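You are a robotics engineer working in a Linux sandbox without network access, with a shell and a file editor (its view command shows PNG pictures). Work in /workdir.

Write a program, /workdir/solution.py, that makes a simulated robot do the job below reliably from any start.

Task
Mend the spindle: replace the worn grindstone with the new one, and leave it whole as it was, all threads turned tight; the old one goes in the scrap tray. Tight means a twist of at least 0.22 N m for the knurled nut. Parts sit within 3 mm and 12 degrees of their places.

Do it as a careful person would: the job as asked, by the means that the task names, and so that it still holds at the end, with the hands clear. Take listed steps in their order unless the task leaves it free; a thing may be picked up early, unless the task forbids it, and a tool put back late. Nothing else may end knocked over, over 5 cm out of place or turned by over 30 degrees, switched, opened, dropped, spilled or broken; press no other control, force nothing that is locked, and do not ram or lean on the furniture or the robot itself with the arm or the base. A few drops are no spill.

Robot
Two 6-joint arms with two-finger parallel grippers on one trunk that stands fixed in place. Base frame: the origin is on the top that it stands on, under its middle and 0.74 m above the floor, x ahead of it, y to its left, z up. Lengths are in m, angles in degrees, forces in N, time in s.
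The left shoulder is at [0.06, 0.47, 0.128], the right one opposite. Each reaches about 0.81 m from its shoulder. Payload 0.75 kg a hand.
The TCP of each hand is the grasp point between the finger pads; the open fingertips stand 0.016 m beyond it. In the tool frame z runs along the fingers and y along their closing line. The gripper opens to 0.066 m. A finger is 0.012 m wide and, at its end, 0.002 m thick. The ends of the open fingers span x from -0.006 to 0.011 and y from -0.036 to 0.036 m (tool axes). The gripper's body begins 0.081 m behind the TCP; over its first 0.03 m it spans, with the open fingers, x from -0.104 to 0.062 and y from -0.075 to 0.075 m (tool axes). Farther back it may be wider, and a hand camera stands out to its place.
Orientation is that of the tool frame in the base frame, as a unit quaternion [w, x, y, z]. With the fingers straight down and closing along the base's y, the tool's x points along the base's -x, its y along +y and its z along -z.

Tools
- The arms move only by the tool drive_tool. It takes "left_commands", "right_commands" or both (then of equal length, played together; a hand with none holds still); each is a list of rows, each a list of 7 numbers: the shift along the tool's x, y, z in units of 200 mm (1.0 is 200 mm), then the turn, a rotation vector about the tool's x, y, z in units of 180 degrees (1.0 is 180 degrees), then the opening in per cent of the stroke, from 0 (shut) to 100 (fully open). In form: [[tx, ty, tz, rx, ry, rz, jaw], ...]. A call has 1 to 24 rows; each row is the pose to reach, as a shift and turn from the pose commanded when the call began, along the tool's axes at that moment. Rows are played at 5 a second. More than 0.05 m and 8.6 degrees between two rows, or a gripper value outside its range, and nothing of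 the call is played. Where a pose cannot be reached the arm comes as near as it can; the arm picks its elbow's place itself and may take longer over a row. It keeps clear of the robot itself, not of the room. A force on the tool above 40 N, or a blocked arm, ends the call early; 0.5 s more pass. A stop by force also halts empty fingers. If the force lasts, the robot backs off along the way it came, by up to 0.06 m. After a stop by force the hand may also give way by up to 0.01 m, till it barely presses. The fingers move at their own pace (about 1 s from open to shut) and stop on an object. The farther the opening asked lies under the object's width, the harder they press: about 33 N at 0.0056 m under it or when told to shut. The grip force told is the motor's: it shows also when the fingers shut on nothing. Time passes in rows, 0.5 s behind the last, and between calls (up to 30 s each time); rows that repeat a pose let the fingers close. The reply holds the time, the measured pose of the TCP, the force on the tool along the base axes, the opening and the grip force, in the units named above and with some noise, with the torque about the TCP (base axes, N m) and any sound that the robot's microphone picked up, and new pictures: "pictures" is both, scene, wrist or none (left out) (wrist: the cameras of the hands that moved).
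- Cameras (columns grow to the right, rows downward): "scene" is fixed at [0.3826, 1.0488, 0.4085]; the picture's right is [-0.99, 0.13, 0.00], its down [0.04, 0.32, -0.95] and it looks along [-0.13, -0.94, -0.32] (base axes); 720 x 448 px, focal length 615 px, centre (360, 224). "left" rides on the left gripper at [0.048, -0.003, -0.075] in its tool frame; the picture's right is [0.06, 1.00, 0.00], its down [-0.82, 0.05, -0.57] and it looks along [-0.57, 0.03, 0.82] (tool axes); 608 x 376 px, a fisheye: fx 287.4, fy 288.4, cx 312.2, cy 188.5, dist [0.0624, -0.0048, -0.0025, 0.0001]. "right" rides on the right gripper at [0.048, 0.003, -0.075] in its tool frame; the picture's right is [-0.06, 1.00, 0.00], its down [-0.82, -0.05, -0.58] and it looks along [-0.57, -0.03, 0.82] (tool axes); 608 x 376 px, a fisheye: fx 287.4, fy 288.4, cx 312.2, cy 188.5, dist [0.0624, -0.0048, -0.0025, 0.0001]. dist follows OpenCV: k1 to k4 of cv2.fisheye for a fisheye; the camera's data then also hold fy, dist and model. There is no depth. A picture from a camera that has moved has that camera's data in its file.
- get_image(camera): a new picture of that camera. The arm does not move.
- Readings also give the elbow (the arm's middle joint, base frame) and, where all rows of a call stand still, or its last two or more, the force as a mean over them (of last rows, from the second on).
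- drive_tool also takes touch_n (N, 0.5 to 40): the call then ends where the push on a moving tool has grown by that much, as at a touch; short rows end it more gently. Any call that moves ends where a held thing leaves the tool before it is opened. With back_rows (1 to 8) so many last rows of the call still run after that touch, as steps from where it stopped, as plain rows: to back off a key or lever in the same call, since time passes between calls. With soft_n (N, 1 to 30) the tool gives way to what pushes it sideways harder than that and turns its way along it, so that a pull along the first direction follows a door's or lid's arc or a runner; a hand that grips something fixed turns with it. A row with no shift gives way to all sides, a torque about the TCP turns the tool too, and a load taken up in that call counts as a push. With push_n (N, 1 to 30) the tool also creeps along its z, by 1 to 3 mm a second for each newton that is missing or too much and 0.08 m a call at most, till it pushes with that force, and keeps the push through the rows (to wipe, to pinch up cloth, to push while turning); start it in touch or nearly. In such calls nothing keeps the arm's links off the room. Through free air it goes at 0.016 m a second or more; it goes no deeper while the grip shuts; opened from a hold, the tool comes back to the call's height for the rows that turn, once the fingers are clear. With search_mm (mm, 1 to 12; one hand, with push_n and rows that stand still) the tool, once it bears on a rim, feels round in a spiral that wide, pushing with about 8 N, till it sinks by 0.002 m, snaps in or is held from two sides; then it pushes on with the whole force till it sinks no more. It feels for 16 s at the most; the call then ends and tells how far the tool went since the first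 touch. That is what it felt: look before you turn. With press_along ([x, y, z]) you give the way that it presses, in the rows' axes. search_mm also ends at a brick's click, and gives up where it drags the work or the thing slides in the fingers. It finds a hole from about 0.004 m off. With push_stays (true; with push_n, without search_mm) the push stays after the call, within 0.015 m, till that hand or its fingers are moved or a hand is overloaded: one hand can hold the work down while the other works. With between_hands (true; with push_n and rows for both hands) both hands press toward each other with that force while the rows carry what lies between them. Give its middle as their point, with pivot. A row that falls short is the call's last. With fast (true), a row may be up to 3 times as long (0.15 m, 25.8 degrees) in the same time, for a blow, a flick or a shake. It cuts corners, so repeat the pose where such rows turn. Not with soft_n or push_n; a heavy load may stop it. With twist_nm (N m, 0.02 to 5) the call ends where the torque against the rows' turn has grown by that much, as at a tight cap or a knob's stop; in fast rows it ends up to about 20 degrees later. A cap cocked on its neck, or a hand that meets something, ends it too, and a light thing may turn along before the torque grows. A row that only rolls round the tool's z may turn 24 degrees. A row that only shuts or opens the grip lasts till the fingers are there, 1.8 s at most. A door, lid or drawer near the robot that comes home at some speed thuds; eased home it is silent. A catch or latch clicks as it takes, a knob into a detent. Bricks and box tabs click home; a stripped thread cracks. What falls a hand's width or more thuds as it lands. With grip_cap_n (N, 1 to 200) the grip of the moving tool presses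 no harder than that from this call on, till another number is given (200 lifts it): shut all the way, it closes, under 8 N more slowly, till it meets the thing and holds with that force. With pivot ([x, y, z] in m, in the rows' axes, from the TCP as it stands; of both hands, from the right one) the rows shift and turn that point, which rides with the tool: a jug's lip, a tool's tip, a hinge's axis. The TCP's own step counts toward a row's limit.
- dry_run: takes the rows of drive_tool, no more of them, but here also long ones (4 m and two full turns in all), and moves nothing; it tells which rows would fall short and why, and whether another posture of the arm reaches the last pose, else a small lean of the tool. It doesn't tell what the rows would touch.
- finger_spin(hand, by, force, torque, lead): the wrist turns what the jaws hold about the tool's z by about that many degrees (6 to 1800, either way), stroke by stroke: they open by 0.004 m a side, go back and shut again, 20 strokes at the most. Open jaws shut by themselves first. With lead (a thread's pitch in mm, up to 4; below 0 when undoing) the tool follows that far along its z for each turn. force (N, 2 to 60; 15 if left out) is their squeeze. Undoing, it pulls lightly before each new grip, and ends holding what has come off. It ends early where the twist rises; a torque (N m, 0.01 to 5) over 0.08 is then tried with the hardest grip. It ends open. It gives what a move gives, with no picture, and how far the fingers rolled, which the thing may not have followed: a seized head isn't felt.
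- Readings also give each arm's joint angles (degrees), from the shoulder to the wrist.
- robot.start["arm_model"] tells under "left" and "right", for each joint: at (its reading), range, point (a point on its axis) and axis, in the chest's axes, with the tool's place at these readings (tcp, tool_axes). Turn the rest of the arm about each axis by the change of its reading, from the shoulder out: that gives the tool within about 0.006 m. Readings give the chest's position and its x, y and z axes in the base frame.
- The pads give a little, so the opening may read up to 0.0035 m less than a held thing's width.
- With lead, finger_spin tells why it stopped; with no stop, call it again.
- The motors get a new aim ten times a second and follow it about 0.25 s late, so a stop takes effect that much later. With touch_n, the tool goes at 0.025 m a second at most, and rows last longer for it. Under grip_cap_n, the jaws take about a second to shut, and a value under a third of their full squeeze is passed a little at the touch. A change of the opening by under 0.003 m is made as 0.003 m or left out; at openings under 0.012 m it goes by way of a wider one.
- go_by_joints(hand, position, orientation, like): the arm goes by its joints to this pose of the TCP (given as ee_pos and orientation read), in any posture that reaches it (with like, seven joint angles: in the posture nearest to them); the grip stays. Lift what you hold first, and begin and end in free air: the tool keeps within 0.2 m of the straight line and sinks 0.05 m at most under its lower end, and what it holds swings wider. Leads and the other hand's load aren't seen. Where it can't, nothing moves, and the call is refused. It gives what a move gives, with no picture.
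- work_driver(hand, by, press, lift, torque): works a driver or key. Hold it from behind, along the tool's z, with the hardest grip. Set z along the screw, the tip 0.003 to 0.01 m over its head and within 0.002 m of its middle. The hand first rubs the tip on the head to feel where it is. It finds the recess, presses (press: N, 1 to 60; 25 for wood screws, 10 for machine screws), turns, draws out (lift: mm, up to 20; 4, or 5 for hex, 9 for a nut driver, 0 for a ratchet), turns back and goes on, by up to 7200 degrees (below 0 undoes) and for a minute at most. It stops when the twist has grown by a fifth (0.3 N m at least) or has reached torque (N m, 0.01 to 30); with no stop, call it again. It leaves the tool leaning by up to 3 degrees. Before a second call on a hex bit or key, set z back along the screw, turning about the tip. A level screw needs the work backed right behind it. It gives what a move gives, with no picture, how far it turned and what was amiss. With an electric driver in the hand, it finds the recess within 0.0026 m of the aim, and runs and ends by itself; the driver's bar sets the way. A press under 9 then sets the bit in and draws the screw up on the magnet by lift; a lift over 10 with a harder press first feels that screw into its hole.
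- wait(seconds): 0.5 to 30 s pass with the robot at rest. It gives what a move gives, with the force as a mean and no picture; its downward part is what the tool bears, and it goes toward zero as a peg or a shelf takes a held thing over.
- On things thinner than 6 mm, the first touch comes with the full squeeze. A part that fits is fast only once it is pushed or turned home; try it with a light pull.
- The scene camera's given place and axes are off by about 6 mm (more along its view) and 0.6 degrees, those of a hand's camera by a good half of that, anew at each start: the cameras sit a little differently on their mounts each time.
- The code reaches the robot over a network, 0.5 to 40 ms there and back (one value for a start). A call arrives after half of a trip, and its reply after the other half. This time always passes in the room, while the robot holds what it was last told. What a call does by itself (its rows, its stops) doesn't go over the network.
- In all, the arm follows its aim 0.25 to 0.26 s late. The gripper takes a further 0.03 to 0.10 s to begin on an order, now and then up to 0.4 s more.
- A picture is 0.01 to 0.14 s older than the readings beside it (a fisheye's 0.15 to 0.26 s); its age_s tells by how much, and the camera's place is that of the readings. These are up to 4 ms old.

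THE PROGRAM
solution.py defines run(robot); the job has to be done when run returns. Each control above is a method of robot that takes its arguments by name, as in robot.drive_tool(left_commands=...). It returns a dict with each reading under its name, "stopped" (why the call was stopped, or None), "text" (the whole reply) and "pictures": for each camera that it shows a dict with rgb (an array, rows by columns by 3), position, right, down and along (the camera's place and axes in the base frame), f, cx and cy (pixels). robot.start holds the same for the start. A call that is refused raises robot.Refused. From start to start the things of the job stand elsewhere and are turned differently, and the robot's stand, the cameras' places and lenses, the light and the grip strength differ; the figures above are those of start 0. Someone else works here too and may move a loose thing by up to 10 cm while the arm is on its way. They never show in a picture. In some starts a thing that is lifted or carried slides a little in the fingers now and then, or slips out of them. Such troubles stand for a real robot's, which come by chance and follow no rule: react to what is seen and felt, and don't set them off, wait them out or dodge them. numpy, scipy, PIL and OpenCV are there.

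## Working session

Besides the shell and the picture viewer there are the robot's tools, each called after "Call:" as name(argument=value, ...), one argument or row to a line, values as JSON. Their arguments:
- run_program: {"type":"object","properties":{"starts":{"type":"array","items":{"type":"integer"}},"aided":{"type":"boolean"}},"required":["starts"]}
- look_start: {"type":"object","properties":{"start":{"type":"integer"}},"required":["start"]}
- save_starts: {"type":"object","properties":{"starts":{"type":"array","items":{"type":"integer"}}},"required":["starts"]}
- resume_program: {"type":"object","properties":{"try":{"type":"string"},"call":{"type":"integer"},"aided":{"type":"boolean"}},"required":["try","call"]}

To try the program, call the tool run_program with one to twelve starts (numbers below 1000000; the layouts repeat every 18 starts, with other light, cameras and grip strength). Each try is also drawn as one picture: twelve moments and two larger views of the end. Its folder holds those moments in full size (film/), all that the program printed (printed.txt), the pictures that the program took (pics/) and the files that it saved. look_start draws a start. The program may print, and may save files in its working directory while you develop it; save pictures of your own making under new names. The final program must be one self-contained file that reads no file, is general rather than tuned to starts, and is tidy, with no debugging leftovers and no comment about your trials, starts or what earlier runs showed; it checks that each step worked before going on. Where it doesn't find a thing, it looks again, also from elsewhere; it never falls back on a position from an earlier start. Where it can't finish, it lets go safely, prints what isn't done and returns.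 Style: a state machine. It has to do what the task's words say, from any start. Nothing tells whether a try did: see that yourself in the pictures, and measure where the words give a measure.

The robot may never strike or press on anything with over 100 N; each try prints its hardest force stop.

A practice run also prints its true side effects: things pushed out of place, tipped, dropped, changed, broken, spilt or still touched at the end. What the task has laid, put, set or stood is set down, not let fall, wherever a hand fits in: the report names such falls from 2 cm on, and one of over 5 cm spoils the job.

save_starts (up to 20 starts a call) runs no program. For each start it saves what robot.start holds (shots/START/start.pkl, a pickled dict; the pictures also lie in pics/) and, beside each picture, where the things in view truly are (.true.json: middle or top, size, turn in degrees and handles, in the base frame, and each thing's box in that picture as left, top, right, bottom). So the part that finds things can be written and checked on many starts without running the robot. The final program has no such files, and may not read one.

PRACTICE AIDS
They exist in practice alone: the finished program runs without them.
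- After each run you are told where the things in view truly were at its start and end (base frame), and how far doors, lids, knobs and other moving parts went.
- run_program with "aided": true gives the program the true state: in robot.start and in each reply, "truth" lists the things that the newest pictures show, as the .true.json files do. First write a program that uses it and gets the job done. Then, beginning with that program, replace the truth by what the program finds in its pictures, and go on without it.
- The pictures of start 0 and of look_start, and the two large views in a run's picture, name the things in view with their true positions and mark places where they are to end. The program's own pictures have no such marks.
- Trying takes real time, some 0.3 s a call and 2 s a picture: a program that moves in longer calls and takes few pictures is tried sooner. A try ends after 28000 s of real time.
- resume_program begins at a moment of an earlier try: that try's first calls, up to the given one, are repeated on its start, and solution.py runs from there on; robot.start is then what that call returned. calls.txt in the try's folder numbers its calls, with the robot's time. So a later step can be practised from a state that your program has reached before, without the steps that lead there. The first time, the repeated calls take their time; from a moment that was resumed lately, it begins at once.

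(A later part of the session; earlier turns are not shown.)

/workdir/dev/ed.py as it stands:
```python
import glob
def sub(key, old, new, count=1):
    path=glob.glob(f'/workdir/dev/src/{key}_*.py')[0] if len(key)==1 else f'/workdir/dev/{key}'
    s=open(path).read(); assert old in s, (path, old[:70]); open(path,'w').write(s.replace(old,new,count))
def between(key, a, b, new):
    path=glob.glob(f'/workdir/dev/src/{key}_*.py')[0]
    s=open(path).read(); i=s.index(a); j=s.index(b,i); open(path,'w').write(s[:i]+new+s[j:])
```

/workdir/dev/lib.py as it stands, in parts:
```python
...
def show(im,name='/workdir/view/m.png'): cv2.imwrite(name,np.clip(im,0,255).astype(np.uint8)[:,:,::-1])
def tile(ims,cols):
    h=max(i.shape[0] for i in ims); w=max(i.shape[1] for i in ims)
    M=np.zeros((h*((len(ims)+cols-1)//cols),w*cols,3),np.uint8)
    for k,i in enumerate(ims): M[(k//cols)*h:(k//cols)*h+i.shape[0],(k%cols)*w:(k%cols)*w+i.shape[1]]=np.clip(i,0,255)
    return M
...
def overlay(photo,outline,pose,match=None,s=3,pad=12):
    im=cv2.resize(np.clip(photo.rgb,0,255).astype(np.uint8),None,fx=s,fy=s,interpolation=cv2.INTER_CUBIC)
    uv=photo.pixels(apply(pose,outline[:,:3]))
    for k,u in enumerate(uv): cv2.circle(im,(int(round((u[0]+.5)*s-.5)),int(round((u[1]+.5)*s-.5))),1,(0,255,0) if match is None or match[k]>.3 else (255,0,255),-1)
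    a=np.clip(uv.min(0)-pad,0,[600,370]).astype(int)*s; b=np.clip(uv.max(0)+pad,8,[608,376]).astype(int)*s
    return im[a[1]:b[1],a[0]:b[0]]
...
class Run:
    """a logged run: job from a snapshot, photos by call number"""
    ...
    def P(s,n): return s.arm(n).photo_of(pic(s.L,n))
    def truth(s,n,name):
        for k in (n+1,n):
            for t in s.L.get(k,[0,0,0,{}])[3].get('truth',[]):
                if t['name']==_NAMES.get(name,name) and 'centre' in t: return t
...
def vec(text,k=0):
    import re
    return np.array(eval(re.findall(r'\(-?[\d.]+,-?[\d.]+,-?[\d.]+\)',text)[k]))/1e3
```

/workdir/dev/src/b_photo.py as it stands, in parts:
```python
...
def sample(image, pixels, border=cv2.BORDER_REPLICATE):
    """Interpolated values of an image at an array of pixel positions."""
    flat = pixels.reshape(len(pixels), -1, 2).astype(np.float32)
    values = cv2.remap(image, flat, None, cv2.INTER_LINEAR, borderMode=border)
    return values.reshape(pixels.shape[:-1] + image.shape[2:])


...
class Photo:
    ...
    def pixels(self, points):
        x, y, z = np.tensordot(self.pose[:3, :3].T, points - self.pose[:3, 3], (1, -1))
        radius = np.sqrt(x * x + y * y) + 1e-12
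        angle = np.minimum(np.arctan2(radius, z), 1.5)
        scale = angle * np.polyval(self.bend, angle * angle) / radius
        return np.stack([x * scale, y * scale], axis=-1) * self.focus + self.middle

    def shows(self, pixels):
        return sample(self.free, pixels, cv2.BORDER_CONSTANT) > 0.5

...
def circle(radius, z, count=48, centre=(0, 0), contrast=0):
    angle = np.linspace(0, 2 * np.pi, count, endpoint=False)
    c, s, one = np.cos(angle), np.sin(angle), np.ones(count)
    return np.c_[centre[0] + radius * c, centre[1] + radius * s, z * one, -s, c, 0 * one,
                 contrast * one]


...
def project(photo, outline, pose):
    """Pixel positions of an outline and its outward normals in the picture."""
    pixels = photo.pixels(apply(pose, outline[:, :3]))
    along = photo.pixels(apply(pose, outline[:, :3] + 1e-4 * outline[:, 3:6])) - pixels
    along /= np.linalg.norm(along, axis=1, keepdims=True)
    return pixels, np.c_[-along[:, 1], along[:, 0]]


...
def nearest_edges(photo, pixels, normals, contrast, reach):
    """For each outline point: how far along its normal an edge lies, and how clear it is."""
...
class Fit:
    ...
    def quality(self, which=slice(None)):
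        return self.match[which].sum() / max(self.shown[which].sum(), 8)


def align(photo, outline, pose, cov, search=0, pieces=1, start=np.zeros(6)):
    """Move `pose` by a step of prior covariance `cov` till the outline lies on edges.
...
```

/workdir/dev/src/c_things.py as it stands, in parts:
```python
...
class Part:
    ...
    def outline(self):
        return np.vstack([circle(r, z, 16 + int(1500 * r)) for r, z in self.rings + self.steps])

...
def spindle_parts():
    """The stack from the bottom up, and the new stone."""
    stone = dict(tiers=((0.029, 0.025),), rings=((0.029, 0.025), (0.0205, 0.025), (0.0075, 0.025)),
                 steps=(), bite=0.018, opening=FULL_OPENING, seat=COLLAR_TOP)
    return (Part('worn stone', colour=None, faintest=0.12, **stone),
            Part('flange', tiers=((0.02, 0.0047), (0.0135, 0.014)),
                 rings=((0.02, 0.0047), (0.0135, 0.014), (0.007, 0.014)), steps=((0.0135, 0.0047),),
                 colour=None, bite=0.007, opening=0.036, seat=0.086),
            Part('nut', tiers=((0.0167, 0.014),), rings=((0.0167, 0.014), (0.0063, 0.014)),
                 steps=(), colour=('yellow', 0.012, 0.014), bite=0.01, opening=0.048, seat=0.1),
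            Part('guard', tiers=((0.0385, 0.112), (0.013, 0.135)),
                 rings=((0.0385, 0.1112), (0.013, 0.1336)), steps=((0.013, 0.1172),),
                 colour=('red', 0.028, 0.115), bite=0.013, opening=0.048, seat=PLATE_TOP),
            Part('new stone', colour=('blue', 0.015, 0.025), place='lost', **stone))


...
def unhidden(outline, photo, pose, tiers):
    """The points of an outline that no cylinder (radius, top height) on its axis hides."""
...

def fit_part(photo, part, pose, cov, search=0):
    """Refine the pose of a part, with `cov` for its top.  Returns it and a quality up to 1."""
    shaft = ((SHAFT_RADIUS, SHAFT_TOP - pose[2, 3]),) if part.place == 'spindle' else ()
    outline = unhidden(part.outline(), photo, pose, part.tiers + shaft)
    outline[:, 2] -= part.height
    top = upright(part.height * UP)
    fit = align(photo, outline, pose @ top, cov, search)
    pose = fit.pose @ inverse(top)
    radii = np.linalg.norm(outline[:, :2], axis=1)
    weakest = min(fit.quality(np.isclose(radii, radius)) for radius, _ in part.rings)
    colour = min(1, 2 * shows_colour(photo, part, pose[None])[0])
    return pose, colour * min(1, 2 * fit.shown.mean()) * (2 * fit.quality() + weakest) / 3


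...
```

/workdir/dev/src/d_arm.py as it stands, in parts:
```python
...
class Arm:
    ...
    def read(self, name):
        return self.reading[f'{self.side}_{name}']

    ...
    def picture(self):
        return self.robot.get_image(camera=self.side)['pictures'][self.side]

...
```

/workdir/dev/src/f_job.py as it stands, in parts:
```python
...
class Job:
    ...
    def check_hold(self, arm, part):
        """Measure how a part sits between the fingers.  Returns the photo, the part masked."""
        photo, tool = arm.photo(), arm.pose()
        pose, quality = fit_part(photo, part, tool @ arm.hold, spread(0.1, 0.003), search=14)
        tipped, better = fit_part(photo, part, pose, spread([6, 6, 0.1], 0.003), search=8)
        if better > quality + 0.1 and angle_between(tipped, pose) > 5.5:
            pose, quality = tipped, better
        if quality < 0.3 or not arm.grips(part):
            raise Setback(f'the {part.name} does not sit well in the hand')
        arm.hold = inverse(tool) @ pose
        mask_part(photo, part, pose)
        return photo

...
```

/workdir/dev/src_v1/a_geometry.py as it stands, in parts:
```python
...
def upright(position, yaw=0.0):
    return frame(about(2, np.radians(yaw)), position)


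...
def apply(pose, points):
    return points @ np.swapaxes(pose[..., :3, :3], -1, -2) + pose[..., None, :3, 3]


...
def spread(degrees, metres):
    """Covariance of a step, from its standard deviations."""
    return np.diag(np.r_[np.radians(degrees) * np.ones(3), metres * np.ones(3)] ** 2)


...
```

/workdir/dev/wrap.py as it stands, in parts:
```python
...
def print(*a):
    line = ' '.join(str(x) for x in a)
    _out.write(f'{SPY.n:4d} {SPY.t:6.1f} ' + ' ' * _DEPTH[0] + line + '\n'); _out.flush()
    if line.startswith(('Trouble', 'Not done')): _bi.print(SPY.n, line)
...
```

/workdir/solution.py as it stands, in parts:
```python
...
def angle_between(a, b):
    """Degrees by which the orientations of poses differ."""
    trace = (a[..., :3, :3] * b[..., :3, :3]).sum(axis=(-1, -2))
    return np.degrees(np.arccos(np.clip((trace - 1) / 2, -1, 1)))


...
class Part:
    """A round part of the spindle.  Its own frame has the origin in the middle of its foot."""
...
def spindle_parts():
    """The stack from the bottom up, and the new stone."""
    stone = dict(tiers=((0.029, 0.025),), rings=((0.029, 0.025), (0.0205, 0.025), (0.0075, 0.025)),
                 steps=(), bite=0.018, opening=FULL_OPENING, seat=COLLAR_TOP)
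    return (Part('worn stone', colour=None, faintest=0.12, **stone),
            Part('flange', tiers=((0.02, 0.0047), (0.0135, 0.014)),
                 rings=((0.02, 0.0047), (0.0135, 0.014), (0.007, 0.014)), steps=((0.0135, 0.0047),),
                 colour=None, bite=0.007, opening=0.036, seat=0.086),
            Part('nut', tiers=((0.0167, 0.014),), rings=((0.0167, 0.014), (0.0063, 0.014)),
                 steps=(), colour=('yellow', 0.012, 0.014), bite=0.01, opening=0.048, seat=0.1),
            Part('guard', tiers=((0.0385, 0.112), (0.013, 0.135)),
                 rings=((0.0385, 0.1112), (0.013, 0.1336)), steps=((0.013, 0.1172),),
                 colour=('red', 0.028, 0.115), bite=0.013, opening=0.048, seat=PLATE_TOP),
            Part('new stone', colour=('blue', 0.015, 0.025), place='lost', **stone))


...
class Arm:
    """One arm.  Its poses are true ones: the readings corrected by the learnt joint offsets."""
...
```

View /workdir/view/m.png

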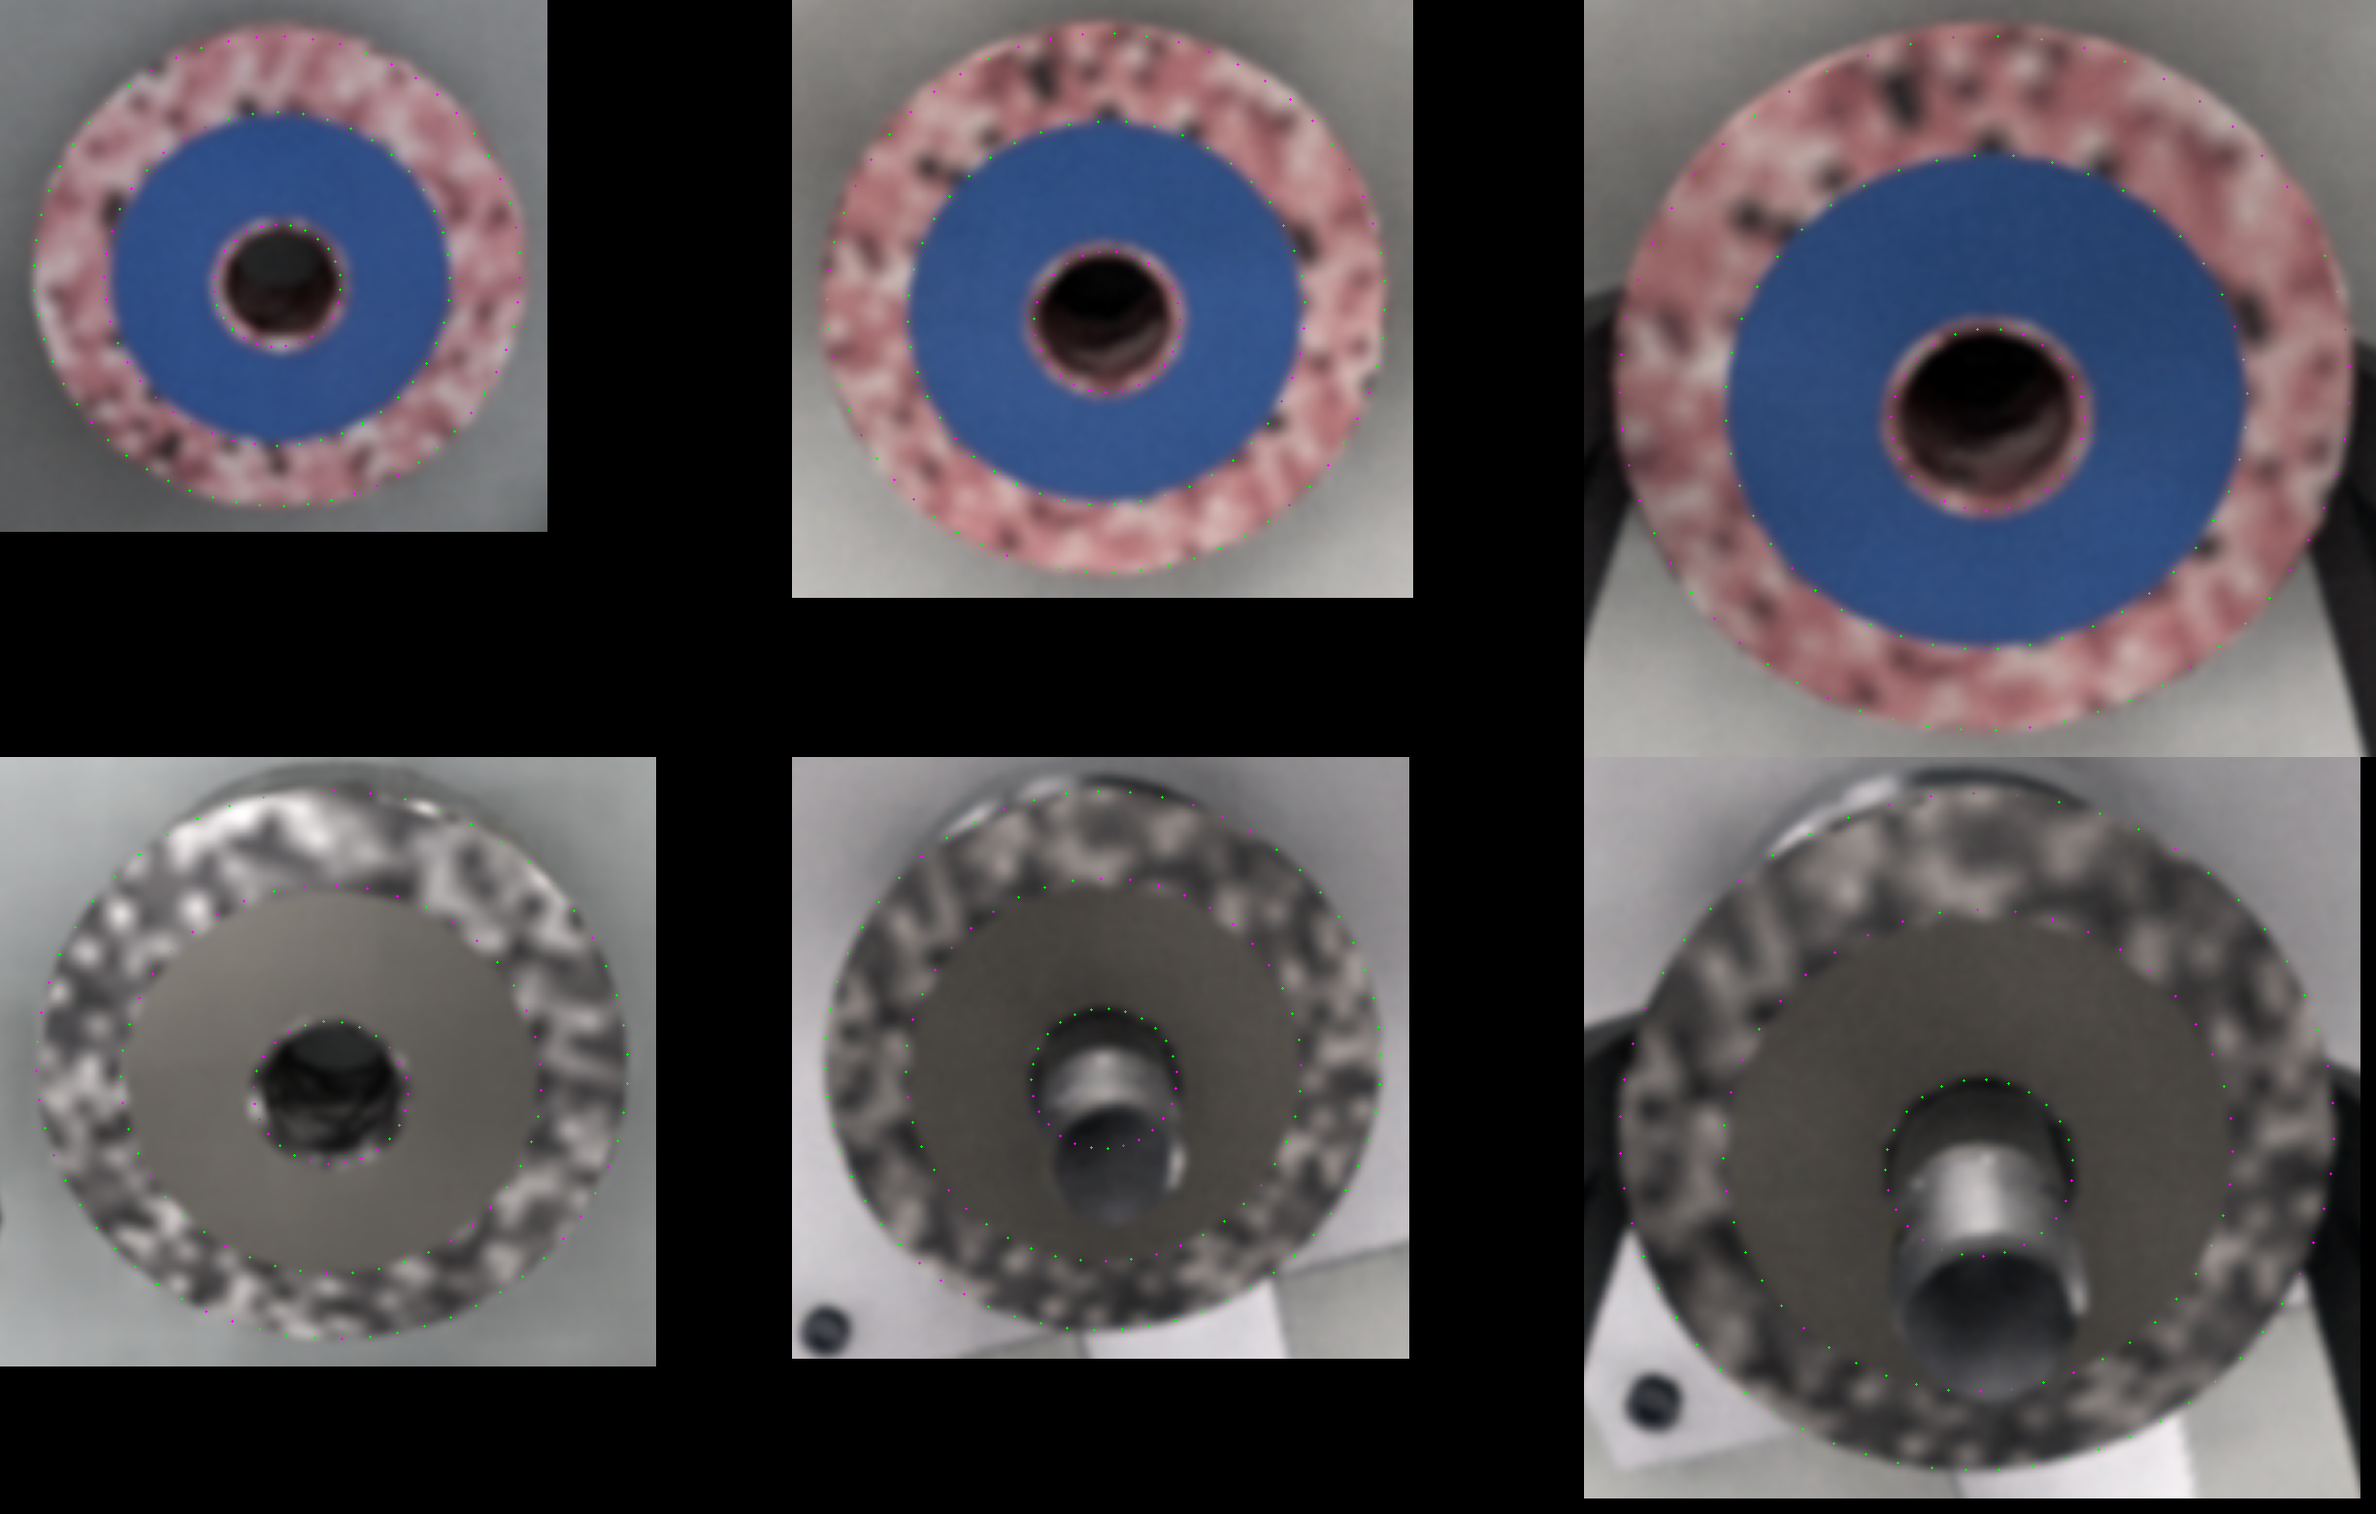

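```bash
cd /workdir; cat > /tmp/a.py <<'E'
exec(open('/workdir/dev/lib.py').read())
from scipy.signal import find_peaks
for run,n,name in (('026',224,'new'),('026',231,'new'),('026',241,'new'),('026',246,'new'),('027',340,'new'),('027',349,'new'),('027',354,'new'),('027',299,'worn'),('027',309,'worn'),('027',274,'worn'),('026',204,'worn')):
    R=Run(run); part=getattr(R.job,name); part.place='table'
    l=[l for l in R.lines if int(l.split()[0])==n and part.name in l and 'fit_part' in l][0]
    ph=R.P(n); pose=upright(vec(l[l.index('='):]))
    out=np.vstack([circle(0.029,0.025,90),circle(0.0203,0.0252,60)]); fit=align(ph,out,pose,spread(0.1,0.003),5)
    rs=np.arange(0.004,0.032,0.0001); prof=np.array([sample(ph.rgb,ph.pixels(apply(fit.pose,circle(r,0.025,120)[:,:3]))[None])[0] for r in rs])
    g=np.median(np.linalg.norm(prof[2:]-prof[:-2],axis=2),axis=1); pk,_=find_peaks(g,prominence=0.5)
    print(n,name,[(round(rs[k+1]*1e3,1),round(float(g[k]),1)) for k in pk], round(fit.quality(),2), (fit.pose-pose)[:3,3]*1e3)
E
python3 /tmp/a.py | sed 's/np.float64//g'
```

```text
224 new [((6.6), 19.7), ((8.3), 10.7), ((20.1), 12.8), ((23.5), 3.7), ((29.1), 7.5)] 0.85 [-0.356   0.3012  0.7607]
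231 new [((6.8), 18.3), ((8.3), 10.9), ((20.1), 14.1), ((23.4), 4.0), ((29.3), 7.8)] 0.74 [-0.6919  0.1453  1.1134]
241 new [((5.1), 2.0), ((6.9), 18.9), ((8.2), 14.5), ((20.2), 15.3), ((22.1), 3.7), ((23.6), 3.6), ((29.3), 9.2)] 0.76 [-0.5329  0.0259  0.514 ]
246 new [((6.7), 15.3), ((8.3), 15.6), ((20.3), 15.4), ((22.0), 3.5), ((23.9), 3.6), ((29.4), 11.5)] 0.76 [-0.1002  0.3546  0.4312]
340 new [((6.7), 20.5), ((8.3), 12.6), ((20.2), 15.5), ((23.6), 4.2), ((29.2), 6.9)] 0.81 [-0.5048  0.1691  0.7029]
349 new [((6.6), 21.9), ((8.1), 14.6), ((20.1), 16.6), ((21.7), 4.1), ((23.6), 4.2), ((29.0), 10.8)] 0.73 [-0.8692  0.3244  1.2331]
354 new [((6.8), 11.9), ((8.3), 14.1), ((20.2), 16.9), ((22.0), 3.8), ((23.6), 3.8), ((29.2), 17.5)] 0.82 [-0.2197 -0.2028  0.3196]
299 worn [((4.5), 2.3), ((6.7), 13.8), ((20.4), 5.6), ((21.7), 5.2), ((23.0), 6.9), ((23.8), 6.2), ((27.1), 5.1), ((28.0), 5.0), ((29.0), 9.6)] 0.65 [ 0.0052 -0.1888  0.1242]
309 worn [((5.4), 4.2), ((6.8), 14.5), ((20.3), 5.4), ((21.8), 4.7), ((23.1), 6.8), ((27.4), 4.9), ((29.1), 11.3)] 0.63 [-0.2566 -0.5718  0.3917]
274 worn [((6.7), 9.6), ((7.7), 5.2), ((20.2), 4.1), ((21.8), 3.8), ((23.6), 4.2), ((27.0), 3.1), ((29.1), 15.0)] 0.68 [ 0.0291  0.0254 -0.0355]
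204 worn [((6.8), 9.7), ((20.5), 3.9), ((22.3), 4.2), ((23.0), 4.5), ((29.0), 19.0)] 0.57 [ 0.7134 -0.7717 -0.7707]
```

```bash
cd /workdir; python3 - <<'E'
import sys; sys.path.insert(0,'/workdir/dev')
from ed import *
sub('c',"(0.0205, 0.025), (0.0075, 0.025))","(0.0201, 0.025), (0.0067, 0.025))")
E
cat > /tmp/a.py <<'E'
exec(open('/workdir/dev/lib.py').read())
ims=[]
for run,n,name in (('026',170,'flange'),('026',277,'flange'),('026',283,'flange'),('026',289,'flange'),('027',226,'flange'),('027',236,'flange')):
    R=Run(run); part=getattr(R.job,name); part.place='table'
    l=[l for l in R.lines if int(l.split()[0])==n and part.name in l and 'fit_part' in l][0]
    ph=R.P(n); pose=upright(vec(l[l.index('='):]))
    out=unhidden(part.outline(),ph,pose,part.tiers); fit=align(ph,out,pose,spread(0.1,0.003),5)
    ims.append(overlay(ph,out,fit.pose,fit.match,s=5,pad=8))
    print(n,fit.quality(),R.truth(n,'flange'))
show(tile(ims,3))
E
python3 /tmp/a.py | cut -c1-200
```

```text
170 0.6432150526170758 {'name': 'clamp flange', 'centre': [0.246, 0.176, 0.136], 'size': [0.04, 0.04, 0.014], 'yaw': -135.0, 'tilt': 1, 'foot_top_z': [0.128, 0.143]}
277 0.7824666271868305 {'name': 'clamp flange', 'centre': [0.354, 0.459, 0.007], 'size': [0.04, 0.04, 0.014], 'yaw': -124.0, 'tilt': 0, 'foot_top_z': [0.0, 0.014]}
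283 0.5746663153307854 {'name': 'clamp flange', 'centre': [0.354, 0.459, 0.034], 'size': [0.04, 0.04, 0.014], 'yaw': -124.0, 'tilt': 1, 'foot_top_z': [0.027, 0.041]}
289 0.7341180515209735 {'name': 'clamp flange', 'centre': [0.248, 0.177, 0.137], 'size': [0.04, 0.04, 0.014], 'yaw': -164.0, 'tilt': 3, 'foot_top_z': [0.128, 0.145]}
226 0.6580472616349909 {'name': 'clamp flange', 'centre': [0.15, 0.1, 0.093], 'size': [0.04, 0.04, 0.014], 'yaw': 90.0, 'tilt': 0, 'foot_top_z': [0.086, 0.1]}
236 0.7018547052474986 {'name': 'clamp flange', 'centre': [0.395, 0.242, 0.033], 'size': [0.04, 0.04, 0.014], 'yaw': -10.0, 'tilt': 3, 'foot_top_z': [0.025, 0.042]}
```

View /workdir/view/m.png

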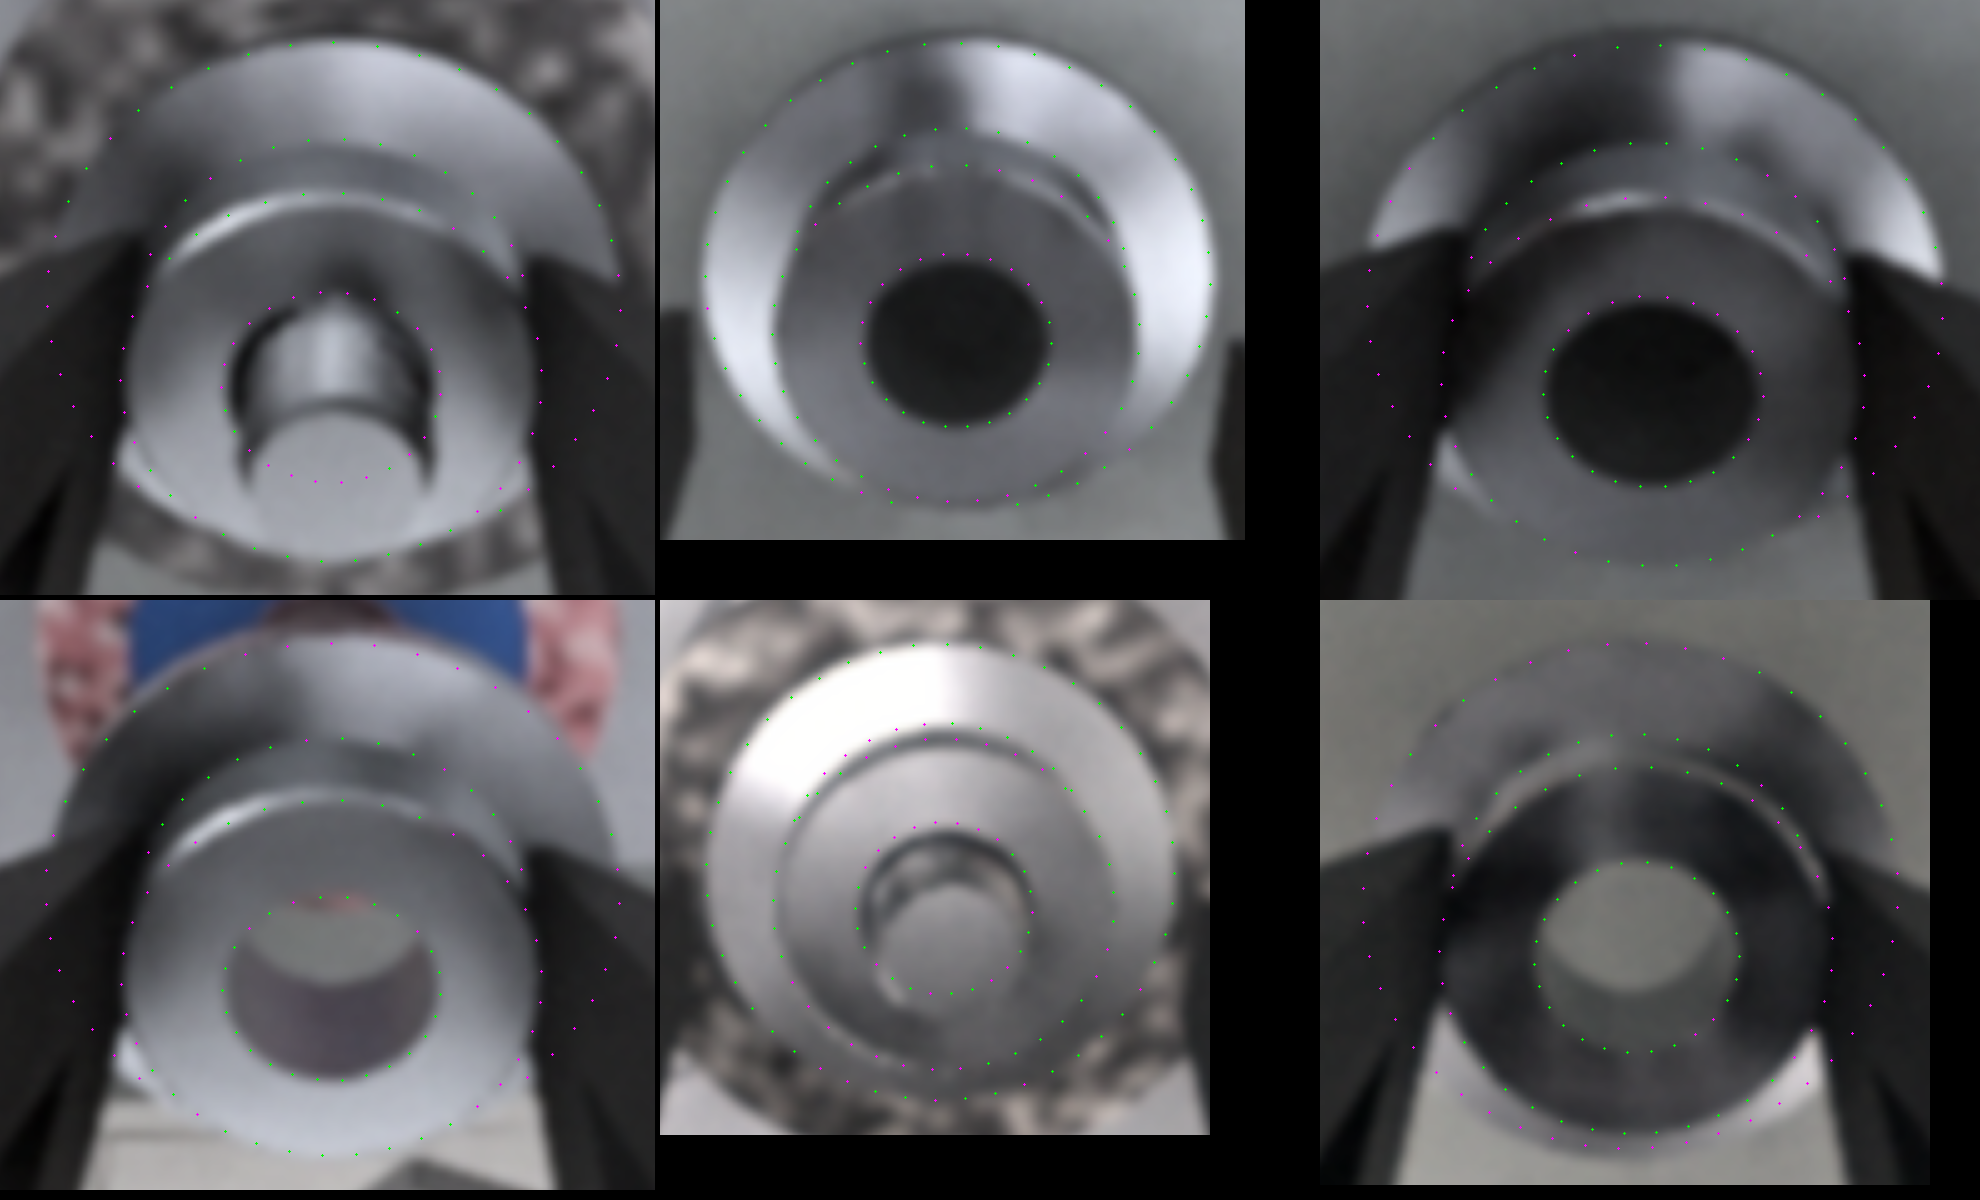

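```bash
cd /workdir; cat > /tmp/a.py <<'E'
exec(open('/workdir/dev/lib.py').read())
D=[]
for run in ('024','025','026','027'):
    try: R=Run(run)
    except Exception as e: print(run,e); continue
    seen=set()
    for l in R.lines:
        n=int(l.split()[0])
        if 'fit_part' in l and 'flange' in l and n not in seen and n in R.L and R.L[n][0]=='get_image' and (n<400):
            t=R.truth(n,'flange')
            if t and t['tilt']<=1:
                seen.add(n); D.append((R.P(n),upright(vec(l[l.index('='):])),t['centre'][2]>0.085 and t['centre'][2]<0.1))
print(len(D))
def total(p,tilt=False):
    zd,zs,rh,zh,rb,rd=p; s=[]
    out=np.vstack([circle(rd,zd,90),circle(rh,zh,70),circle(rb,0.014,50),circle(0.0135,zs,70)])
    for ph,pose,on in D:
        o=unhidden(out,ph,pose,((0.0135,0.014),)+(((0.006,0.025),) if on else ()))
        fit=align(ph,o,pose,spread([6,6,0.1] if tilt else 0.1,0.002))
        px,nm=project(ph,o,fit.pose); off,cl=nearest_edges(ph,px,nm,o[:,6],2)
        s.append(np.degrees(np.arccos(fit.pose[2,2])) if tilt else (cl*ph.shows(px)*np.exp(-(off/0.6)**2)).sum()/len(out))
    return np.round(s,1) if tilt else np.mean(s)
p=np.array([0.0047,0.0047,0.0135,0.014,0.007,0.02]); best=total(p); print(best,total(p,True))
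for step in (0.0008,0.0004,0.0002,0.0001):
    for k in range(5):
        for sg in (1,-1):
            while True:
                q=p.copy(); q[k]+=sg*step*(1 if k in(0,1,3) else 0.5); v=total(q)
                if v>best: best,p=v,q
                else: break
    print(best,p*1e3)
print(total(p,True))
E
time python3 /tmp/a.py | cut -c1-200
```

```text
024 list index out of range
025 list index out of range
13
0.3543143554095413 [1.  0.6 3.7 0.3 1.9 3.8 1.3 3.1 3.1 3.3 1.6 1.  2.4]
0.44054841535143036 [ 4.7  6.3 13.5 13.2  6.6 20. ]
0.44794123822831433 [ 4.7  5.5 13.5 13.2  6.6 20. ]
0.4479537682793234 [ 4.7  5.5 13.5 13.2  6.5 20. ]
0.4499031804862466 [ 4.5   5.6  13.5  13.3   6.55 20.  ]
[1.7 0.5 0.7 0.7 0.4 1.  0.2 0.6 1.6 1.2 1.1 0.7 1.5]
real	0m37.241s
user	0m32.829s
sys	0m0.801s
```

```bash
cd /workdir; python3 - <<'E'
import sys; sys.path.insert(0,'/workdir/dev')
from ed import *
sub('c',"""            Part('flange', tiers=((0.02, 0.0047), (0.0135, 0.014)),
                 rings=((0.02, 0.0047), (0.0135, 0.014), (0.007, 0.014)), steps=((0.0135, 0.0047),),
                 colour=None, bite=0.007, opening=0.036, seat=0.086),
""","""            Part('flange', tiers=((0.02, 0.0047), (0.0135, 0.014)),
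                 rings=((0.02, 0.0045), (0.0135, 0.0133), (0.0066, 0.014)),
                 steps=((0.0135, 0.0057),), colour=None, bite=0.007, opening=0.036, seat=0.086),
""")
sub('f',"angle_between(tipped, pose) > 5.5:","angle_between(tipped, pose) > 4.5:")
E
cat dev/build.sh; dev/build.sh dev; python3 -c "import ast;ast.parse(open('solution.py').read())"
```

```text
#!/bin/bash
# build.sh            -> final solution.py
# build.sh dev [file] -> with the logging wrapper (and an optional experiment that redefines run)
cd /workdir
cat dev/src/*.py > solution.py
if [ "$1" = dev ]; then cat $2 dev/wrap.py >> solution.py; fi
python3 -m py_compile solution.py && rm -rf __pycache__ && wc -l solution.py
1853 solution.py
```

Call:
run_program(
  starts=[21,27,29,35],
  aided=true,
)

```text
start 21: the program ran to its end; ended at 904 s after 718 calls; force stops 0; side effects: none; picture: runs/028_start21/film.png
truly, at the start (base frame, m): new grindstone middle [0.183, 0.276, 0.013], turned -14.0 degrees; clamp flange middle [0.15, 0.0, 0.093], turned 90.0 degrees; knurled nut middle [0.15, 0.0, 0.107], turned 90.0 degrees; wheel guard middle [0.15, 0.0, 0.08], turned 90.0 degrees; worn grindstone middle [0.15, 0.0, 0.074], turned 90.0 degrees; scrap tray top [0.16, -0.3, 0.004], turned 90.0 degrees; scrap tray middle [0.16, -0.3, 0.011], turned 90.0 degrees
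truly, at the end (base frame, m): new grindstone middle [0.15, 0.0, 0.074], turned 45.0 degrees; clamp flange middle [0.149, 0.0, 0.093], turned 89.0 degrees; knurled nut middle [0.15, 0.0, 0.107], turned 170.0 degrees; wheel guard middle [0.15, 0.0, 0.08], turned 85.0 degrees; worn grindstone middle [0.159, -0.288, 0.017], turned -89.0 degrees; scrap tray top [0.16, -0.3, 0.004], turned 90.0 degrees; scrap tray middle [0.16, -0.3, 0.011], turned 90.0 degrees
calls 718 t 904.2 real 1194 from 10:58:28 cpu 60

start 27: the program ran to its end; ended at 821 s after 626 calls; force stops 0; side effects: none; picture: runs/028_start27/film.png
truly, at the start (base frame, m): new grindstone middle [0.239, 0.307, 0.013], turned 34.0 degrees; clamp flange middle [0.15, 0.1, 0.093], turned 90.0 degrees; wheel guard middle [0.15, 0.1, 0.08], turned 90.0 degrees; worn grindstone middle [0.15, 0.1, 0.074], turned 90.0 degrees; scrap tray top [0.16, -0.2, 0.004], turned 90.0 degrees; scrap tray middle [0.16, -0.2, 0.011], turned 90.0 degrees
truly, at the end (base frame, m): new grindstone middle [0.15, 0.1, 0.074], turned 8.0 degrees; wheel guard middle [0.15, 0.1, 0.08], turned 81.0 degrees; worn grindstone middle [0.157, -0.213, 0.017], turned 111.0 degrees; scrap tray top [0.16, -0.201, 0.004], turned 90.0 degrees; scrap tray middle [0.16, -0.201, 0.011], turned 90.0 degrees
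calls 626 t 820.9 real 1082 from 10:58:28 cpu 60

start 29: the program ran to its end; ended at 748 s after 664 calls; force stops 0; side effects: none; picture: runs/028_start29/film.png
truly, at the start (base frame, m): new grindstone middle [0.029, -0.114, 0.013], turned -49.0 degrees; clamp flange middle [0.177, 0.106, 0.093], turned -135.0 degrees; wheel guard middle [0.177, 0.106, 0.08], turned -135.0 degrees; worn grindstone middle [0.177, 0.106, 0.074], turned -135.0 degrees; scrap tray top [0.382, 0.325, 0.004], turned -135.0 degrees; scrap tray middle [0.382, 0.325, 0.011], turned -135.0 degrees
truly, at the end (base frame, m): new grindstone middle [0.161, -0.277, 0.013], turned 122.0 degrees; clamp flange middle [0.343, 0.198, 0.007], turned 135.0 degrees; knurled nut middle [0.285, 0.46, 0.007], turned -162.0 degrees; wheel guard middle [0.183, 0.296, 0.068], turned -145.0 degrees; worn grindstone middle [0.381, 0.318, 0.017], turned -146.0 degrees; scrap tray top [0.382, 0.325, 0.004], turned -135.0 degrees; scrap tray middle [0.382, 0.325, 0.011], turned -135.0 degrees
253 Trouble while trying to fit the new stone: the right arm did not get there: out of reach
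322 Trouble while trying to fit the new stone: no hand gets the new stone to the spindle
406 Trouble while trying to fit the new stone: no hand gets the new stone to the spindle
488 Trouble while trying to fit the new stone: no hand gets the new stone to the spindle
574 Trouble while trying to fit the new stone: no hand gets the new stone to the spindle
662 Trouble while trying to fit the new stone: no hand gets the new stone to the spindle
662 Not done: fit the new stone; fit the flange; start the nut on its thread; run the nut down; tighten the nut; fit the guard; check that all is in place
calls 664 t 748.2 real 1065 from 10:58:28 cpu 135

start 35: the program ran to its end; ended at 808 s after 676 calls; force stops 0; side effects: none; picture: runs/028_start35/film.png
truly, at the start (base frame, m): new grindstone middle [0.073, 0.101, 0.013], turned -167.0 degrees; clamp flange middle [0.248, -0.106, 0.093], turned 135.0 degrees; wheel guard middle [0.247, -0.106, 0.08], turned 135.0 degrees; worn grindstone middle [0.248, -0.106, 0.074], turned 135.0 degrees; scrap tray top [0.481, -0.301, 0.004], turned 127.0 degrees; leaflet middle [0.174, -0.282, 0.133], turned 149.0 degrees; scrap tray middle [0.481, -0.301, 0.011], turned 127.0 degrees
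truly, at the end (base frame, m): new grindstone middle [0.248, -0.106, 0.074], turned -113.0 degrees; clamp flange middle [0.247, -0.106, 0.093], turned 79.0 degrees; knurled nut middle [0.248, -0.106, 0.107], turned -162.0 degrees; wheel guard middle [0.247, -0.106, 0.08], turned 130.0 degrees; worn grindstone middle [0.487, -0.299, 0.017], turned 74.0 degrees; scrap tray top [0.482, -0.3, 0.004], turned 127.0 degrees; leaflet middle [0.174, -0.282, 0.133], turned 149.0 degrees; scrap tray middle [0.482, -0.3, 0.011], turned 127.0 degrees
calls 676 t 807.6 real 1079 from 10:58:28 cpu 66
```

```bash
cd /workdir; for s in 21 27 35; do echo "=== $s"; grep -v fit_part runs/028_start$s/out.txt | grep -E "choose_stroke|guard|press|Trouble|\*\*" | cut -c1-230; done
```

```text
=== 21
  31   62.6  choose_stroke  = None left gauged ['right', 'left'] stroke (np.int64(-60), np.int64(80)) lean 15  spindle (149.7,-0.0,0.0)@89 err(-0.3,-0.0,0.0) tilt 0 yaw 90.0 tray (151.5,-305.1,0.0)@90 leaflet (-217.8,146.8,0.0)@34
  31   62.6 guard_off 
  31   62.6  take guard table
  31   62.6   choose_grip guard table = (left, 0, 10) 
  31   62.6   take_hold left guard 0 10
  33   77.2    track . guard = True (151.1,1.0,12.4) err(1.1,1.0,0.4) tilt 0 yaw 90.0
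  40   82.3    track . guard = True (151.5,1.5,13.2) err(1.5,1.5,1.2) tilt 0 yaw 90.0
  49   89.3    check_hold left guard = . hold (-20.8,-0.6,134.1) w 0.0251 err(1.8,1.7,1.7) tilt 0 yaw 90.0
  50   92.3   ** stopped: None heard: pop
  53   96.4   check_hold left guard = . hold (-20.9,-0.4,133.9) w 0.0251 err(2.7,-2.3,1.4) tilt 1 yaw 40.0
 610  809.6   ** stopped: stopped in row 10 (left hand): the torque grew by the amount asked; the commanded pose is now the measured one heard: None
 635  831.3 guard_on 
 635  831.3  bring guard spindle
 635  831.3   take guard spindle
 635  831.3    face_guard 
 638  835.1     spot . guard (300.1,119.8,1.5) 0.12 = True (299.4,117.2,1.5) err(2.4,-5.8,1.5) tilt 0 yaw 40.0
 638  835.1    choose_grip guard spindle = (left, -50, 10) 
 638  835.1    take_hold left guard -50 10
 640  838.4     spot . guard (299.4,117.2,1.5) 0.12 = True (300.0,120.6,0.3) err(3.0,-2.4,0.3) tilt 0 yaw 40.0
 644  841.8     spot . guard (300.0,120.6,0.3) 0.03 = True (299.7,120.3,0.7) err(2.7,-2.7,0.7) tilt 0 yaw 40.0
 652  847.6     check_hold left guard = . hold (-19.8,0.6,135.9) w 0.0251 err(3.0,-2.5,1.5) tilt 0 yaw 40.0
 656  853.3    check_hold left guard = . hold (-20.1,0.0,136.0) w 0.0251 err(2.5,0.1,2.9) tilt 1 yaw 85.0
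 710  893.6      ** stopped: None heard: snap
 711  894.3     press left (156.1,1.3,151.1) y-4/l10 35 = True miss (-0.1,-0.1,-3.4) F [18.9, 19.9, 16.8, 18.0, 21.5, 22.4, 25.0, -5.3]
 714  896.9  track . guard = True (151.4,1.4,18.9) err(1.4,1.4,6.9) tilt 0 yaw 85.0
 714  896.9  face_guard 
 717  900.6   spot . guard (151.4,1.4,18.9) 0.12 = True (149.9,-0.1,12.0) err(-0.1,-0.1,-0.0) tilt 0 yaw 85.0
=== 27
  28   59.1  choose_stroke  = None left gauged ['right', 'left'] stroke (np.int64(-70), np.int64(90)) lean 10  spindle (146.6,102.5,0.0)@90 err(-3.4,2.5,0.0) tilt 0 yaw 90.0 tray (153.6,-200.2,0.0)@90 leaflet (-227.1,184.4,0.0)@39
  28   59.1 guard_off 
  28   59.1  take guard table
  28   59.1   choose_grip guard table = (left, -20, 10) 
  28   59.1   take_hold left guard -20 10
  30   76.1    track . guard = True (148.5,102.3,12.7) err(-1.5,2.3,0.7) tilt 0 yaw 90.0
  34   79.1    track . guard = True (148.4,102.2,12.0) err(-1.6,2.2,-0.0) tilt 0 yaw 90.0
  42   85.0    check_hold left guard = . hold (-20.1,0.5,132.8) w 0.0247 err(-0.9,2.7,2.1) tilt 0 yaw 90.0
  43   88.0   ** stopped: None heard: pop
  46   92.9   check_hold left guard = . hold (-20.6,0.3,132.8) w 0.0247 err(-2.1,1.5,4.8) tilt 2 yaw 0.0
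 491  695.5   ** stopped: stopped in row 12 (left hand): the torque grew by the amount asked; the commanded pose is now the measured one heard: None
 503  707.9 guard_on 
 503  707.9  bring guard spindle
 503  707.9   take guard spindle
 503  707.9    face_guard 
 507  718.3     spot . guard (339.7,98.8,3.3) 0.12 = True (336.9,101.8,0.6) err(-3.1,2.8,0.6) tilt 0 yaw 0.0
 507  718.3    choose_grip guard spindle = (left, -110, 10) 
 507  718.3    take_hold left guard -110 10
 509  722.5     spot . guard (336.9,101.8,0.6) 0.12 = True (338.1,100.0,2.6) err(-1.9,1.0,2.6) tilt 0 yaw 0.0
 513  725.2     spot . guard (338.1,100.0,2.6) 0.03 = True (338.1,99.7,1.0) err(-1.9,0.7,1.0) tilt 0 yaw 0.0
 522  731.8     check_hold left guard = . hold (-20.3,0.1,135.3) w 0.0247 err(-1.7,0.7,3.1) tilt 0 yaw 0.0
 526  738.3    check_hold left guard = . hold (-20.6,0.3,135.6) w 0.0247 err(-0.6,2.7,3.0) tilt 2 yaw 85.0
 550  757.1    check_hold left guard = . hold (-22.7,0.3,139.3) w 0.0247 err(-4.1,3.1,4.9) tilt 3 yaw 82.0
 577  778.1    check_hold left guard = . hold (-22.0,0.3,141.4) w 0.0247 err(-3.3,2.9,2.5) tilt 2 yaw 81.0
 618  808.4      ** stopped: None heard: snap
 619  809.1     press left (153.2,102.8,157.2) y-24/l10 35 = True miss (-0.4,-1.2,-1.8) F [12.1, 14.9, 12.6, 15.0, 19.3, 20.4, 19.4, 0.7]
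 622  811.8  track . guard = True (148.5,102.2,17.2) err(-1.5,2.2,5.2) tilt 0 yaw 81.0
 622  811.8  face_guard 
 625  816.6   spot . guard (148.5,102.2,17.2) 0.12 = True (146.7,101.2,12.8) err(-3.3,1.2,0.8) tilt 0 yaw 81.0
=== 35
  30   64.6  choose_stroke  = None right gauged ['left', 'right'] stroke (np.int64(20), np.int64(150)) lean 5  spindle (253.2,-102.2,0.0)@136 err(6.2,3.8,0.0) tilt 0 yaw 135.0 tray (489.1,-292.5,0.0)@126 leaflet (181.1,-293.9,0.0)
  30   64.6 guard_off 
  30   64.6  take guard table
  30   64.6   choose_grip guard table = (right, 60, 0) 
  30   64.6   take_hold right guard 60 0
  32   79.9    track . guard = True (253.3,-102.6,13.0) err(6.3,3.4,1.0) tilt 0 yaw 135.0
  36   82.8    track . guard = True (253.4,-102.8,11.4) err(6.4,3.2,-0.6) tilt 0 yaw 135.0
  43   87.9    check_hold right guard = . hold (1.7,0.3,135.4) w 0.0246 err(6.7,3.7,2.2) tilt 0 yaw 135.0
  44   90.9   ** stopped: None heard: pop
  47   98.1   check_hold right guard = . hold (2.9,-0.9,135.4) w 0.0246 err(13.0,6.1,1.7) tilt 1 yaw 45.0
 585  714.4   ** stopped: stopped in row 12 (right hand): the torque grew by the amount asked; the commanded pose is now the measured one heard: None
 597  725.7 guard_on 
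 597  725.7  bring guard spindle
 597  725.7   take guard spindle
 597  725.7    face_guard 
 601  736.4     spot . guard (440.2,-480.0,1.3) 0.12 = True (436.9,-477.4,1.5) err(8.9,7.6,1.5) tilt 0 yaw 45.0
 601  736.4    choose_grip guard spindle = (right, -30, 0) 
 601  736.4    take_hold right guard -30 0
 604  742.5     spot . guard (436.9,-477.4,1.5) 0.12 = True (440.3,-479.7,0.4) err(12.3,5.3,0.4) tilt 0 yaw 45.0
 608  745.4     spot . guard (440.3,-479.7,0.4) 0.03 = True (440.2,-479.7,-1.0) err(12.2,5.3,-1.0) tilt 0 yaw 45.0
 616  751.2     check_hold right guard = . hold (2.1,-0.7,134.7) w 0.0246 err(12.7,4.6,1.5) tilt 0 yaw 45.0
 620  759.0    check_hold right guard = . hold (0.9,0.2,134.3) w 0.0246 err(7.0,3.2,2.3) tilt 0 yaw 130.0
 668  795.3      ** stopped: None heard: snap
 669  796.0     press right (254.0,-101.8,148.5) y56/l-0 35 = True miss (0.2,0.3,-0.2) F [14.6, 18.7, 16.9, 20.1, 20.2, 21.9, 24.7, 0.6]
 672  798.5  track . guard = True (253.6,-102.5,17.0) err(6.6,3.5,5.0) tilt 0 yaw 130.0
 672  798.5  face_guard 
 675  803.9   spot . guard (253.6,-102.5,17.0) 0.12 = True (251.4,-106.3,12.0) err(4.4,-0.3,-0.0) tilt 0 yaw 130.0
```

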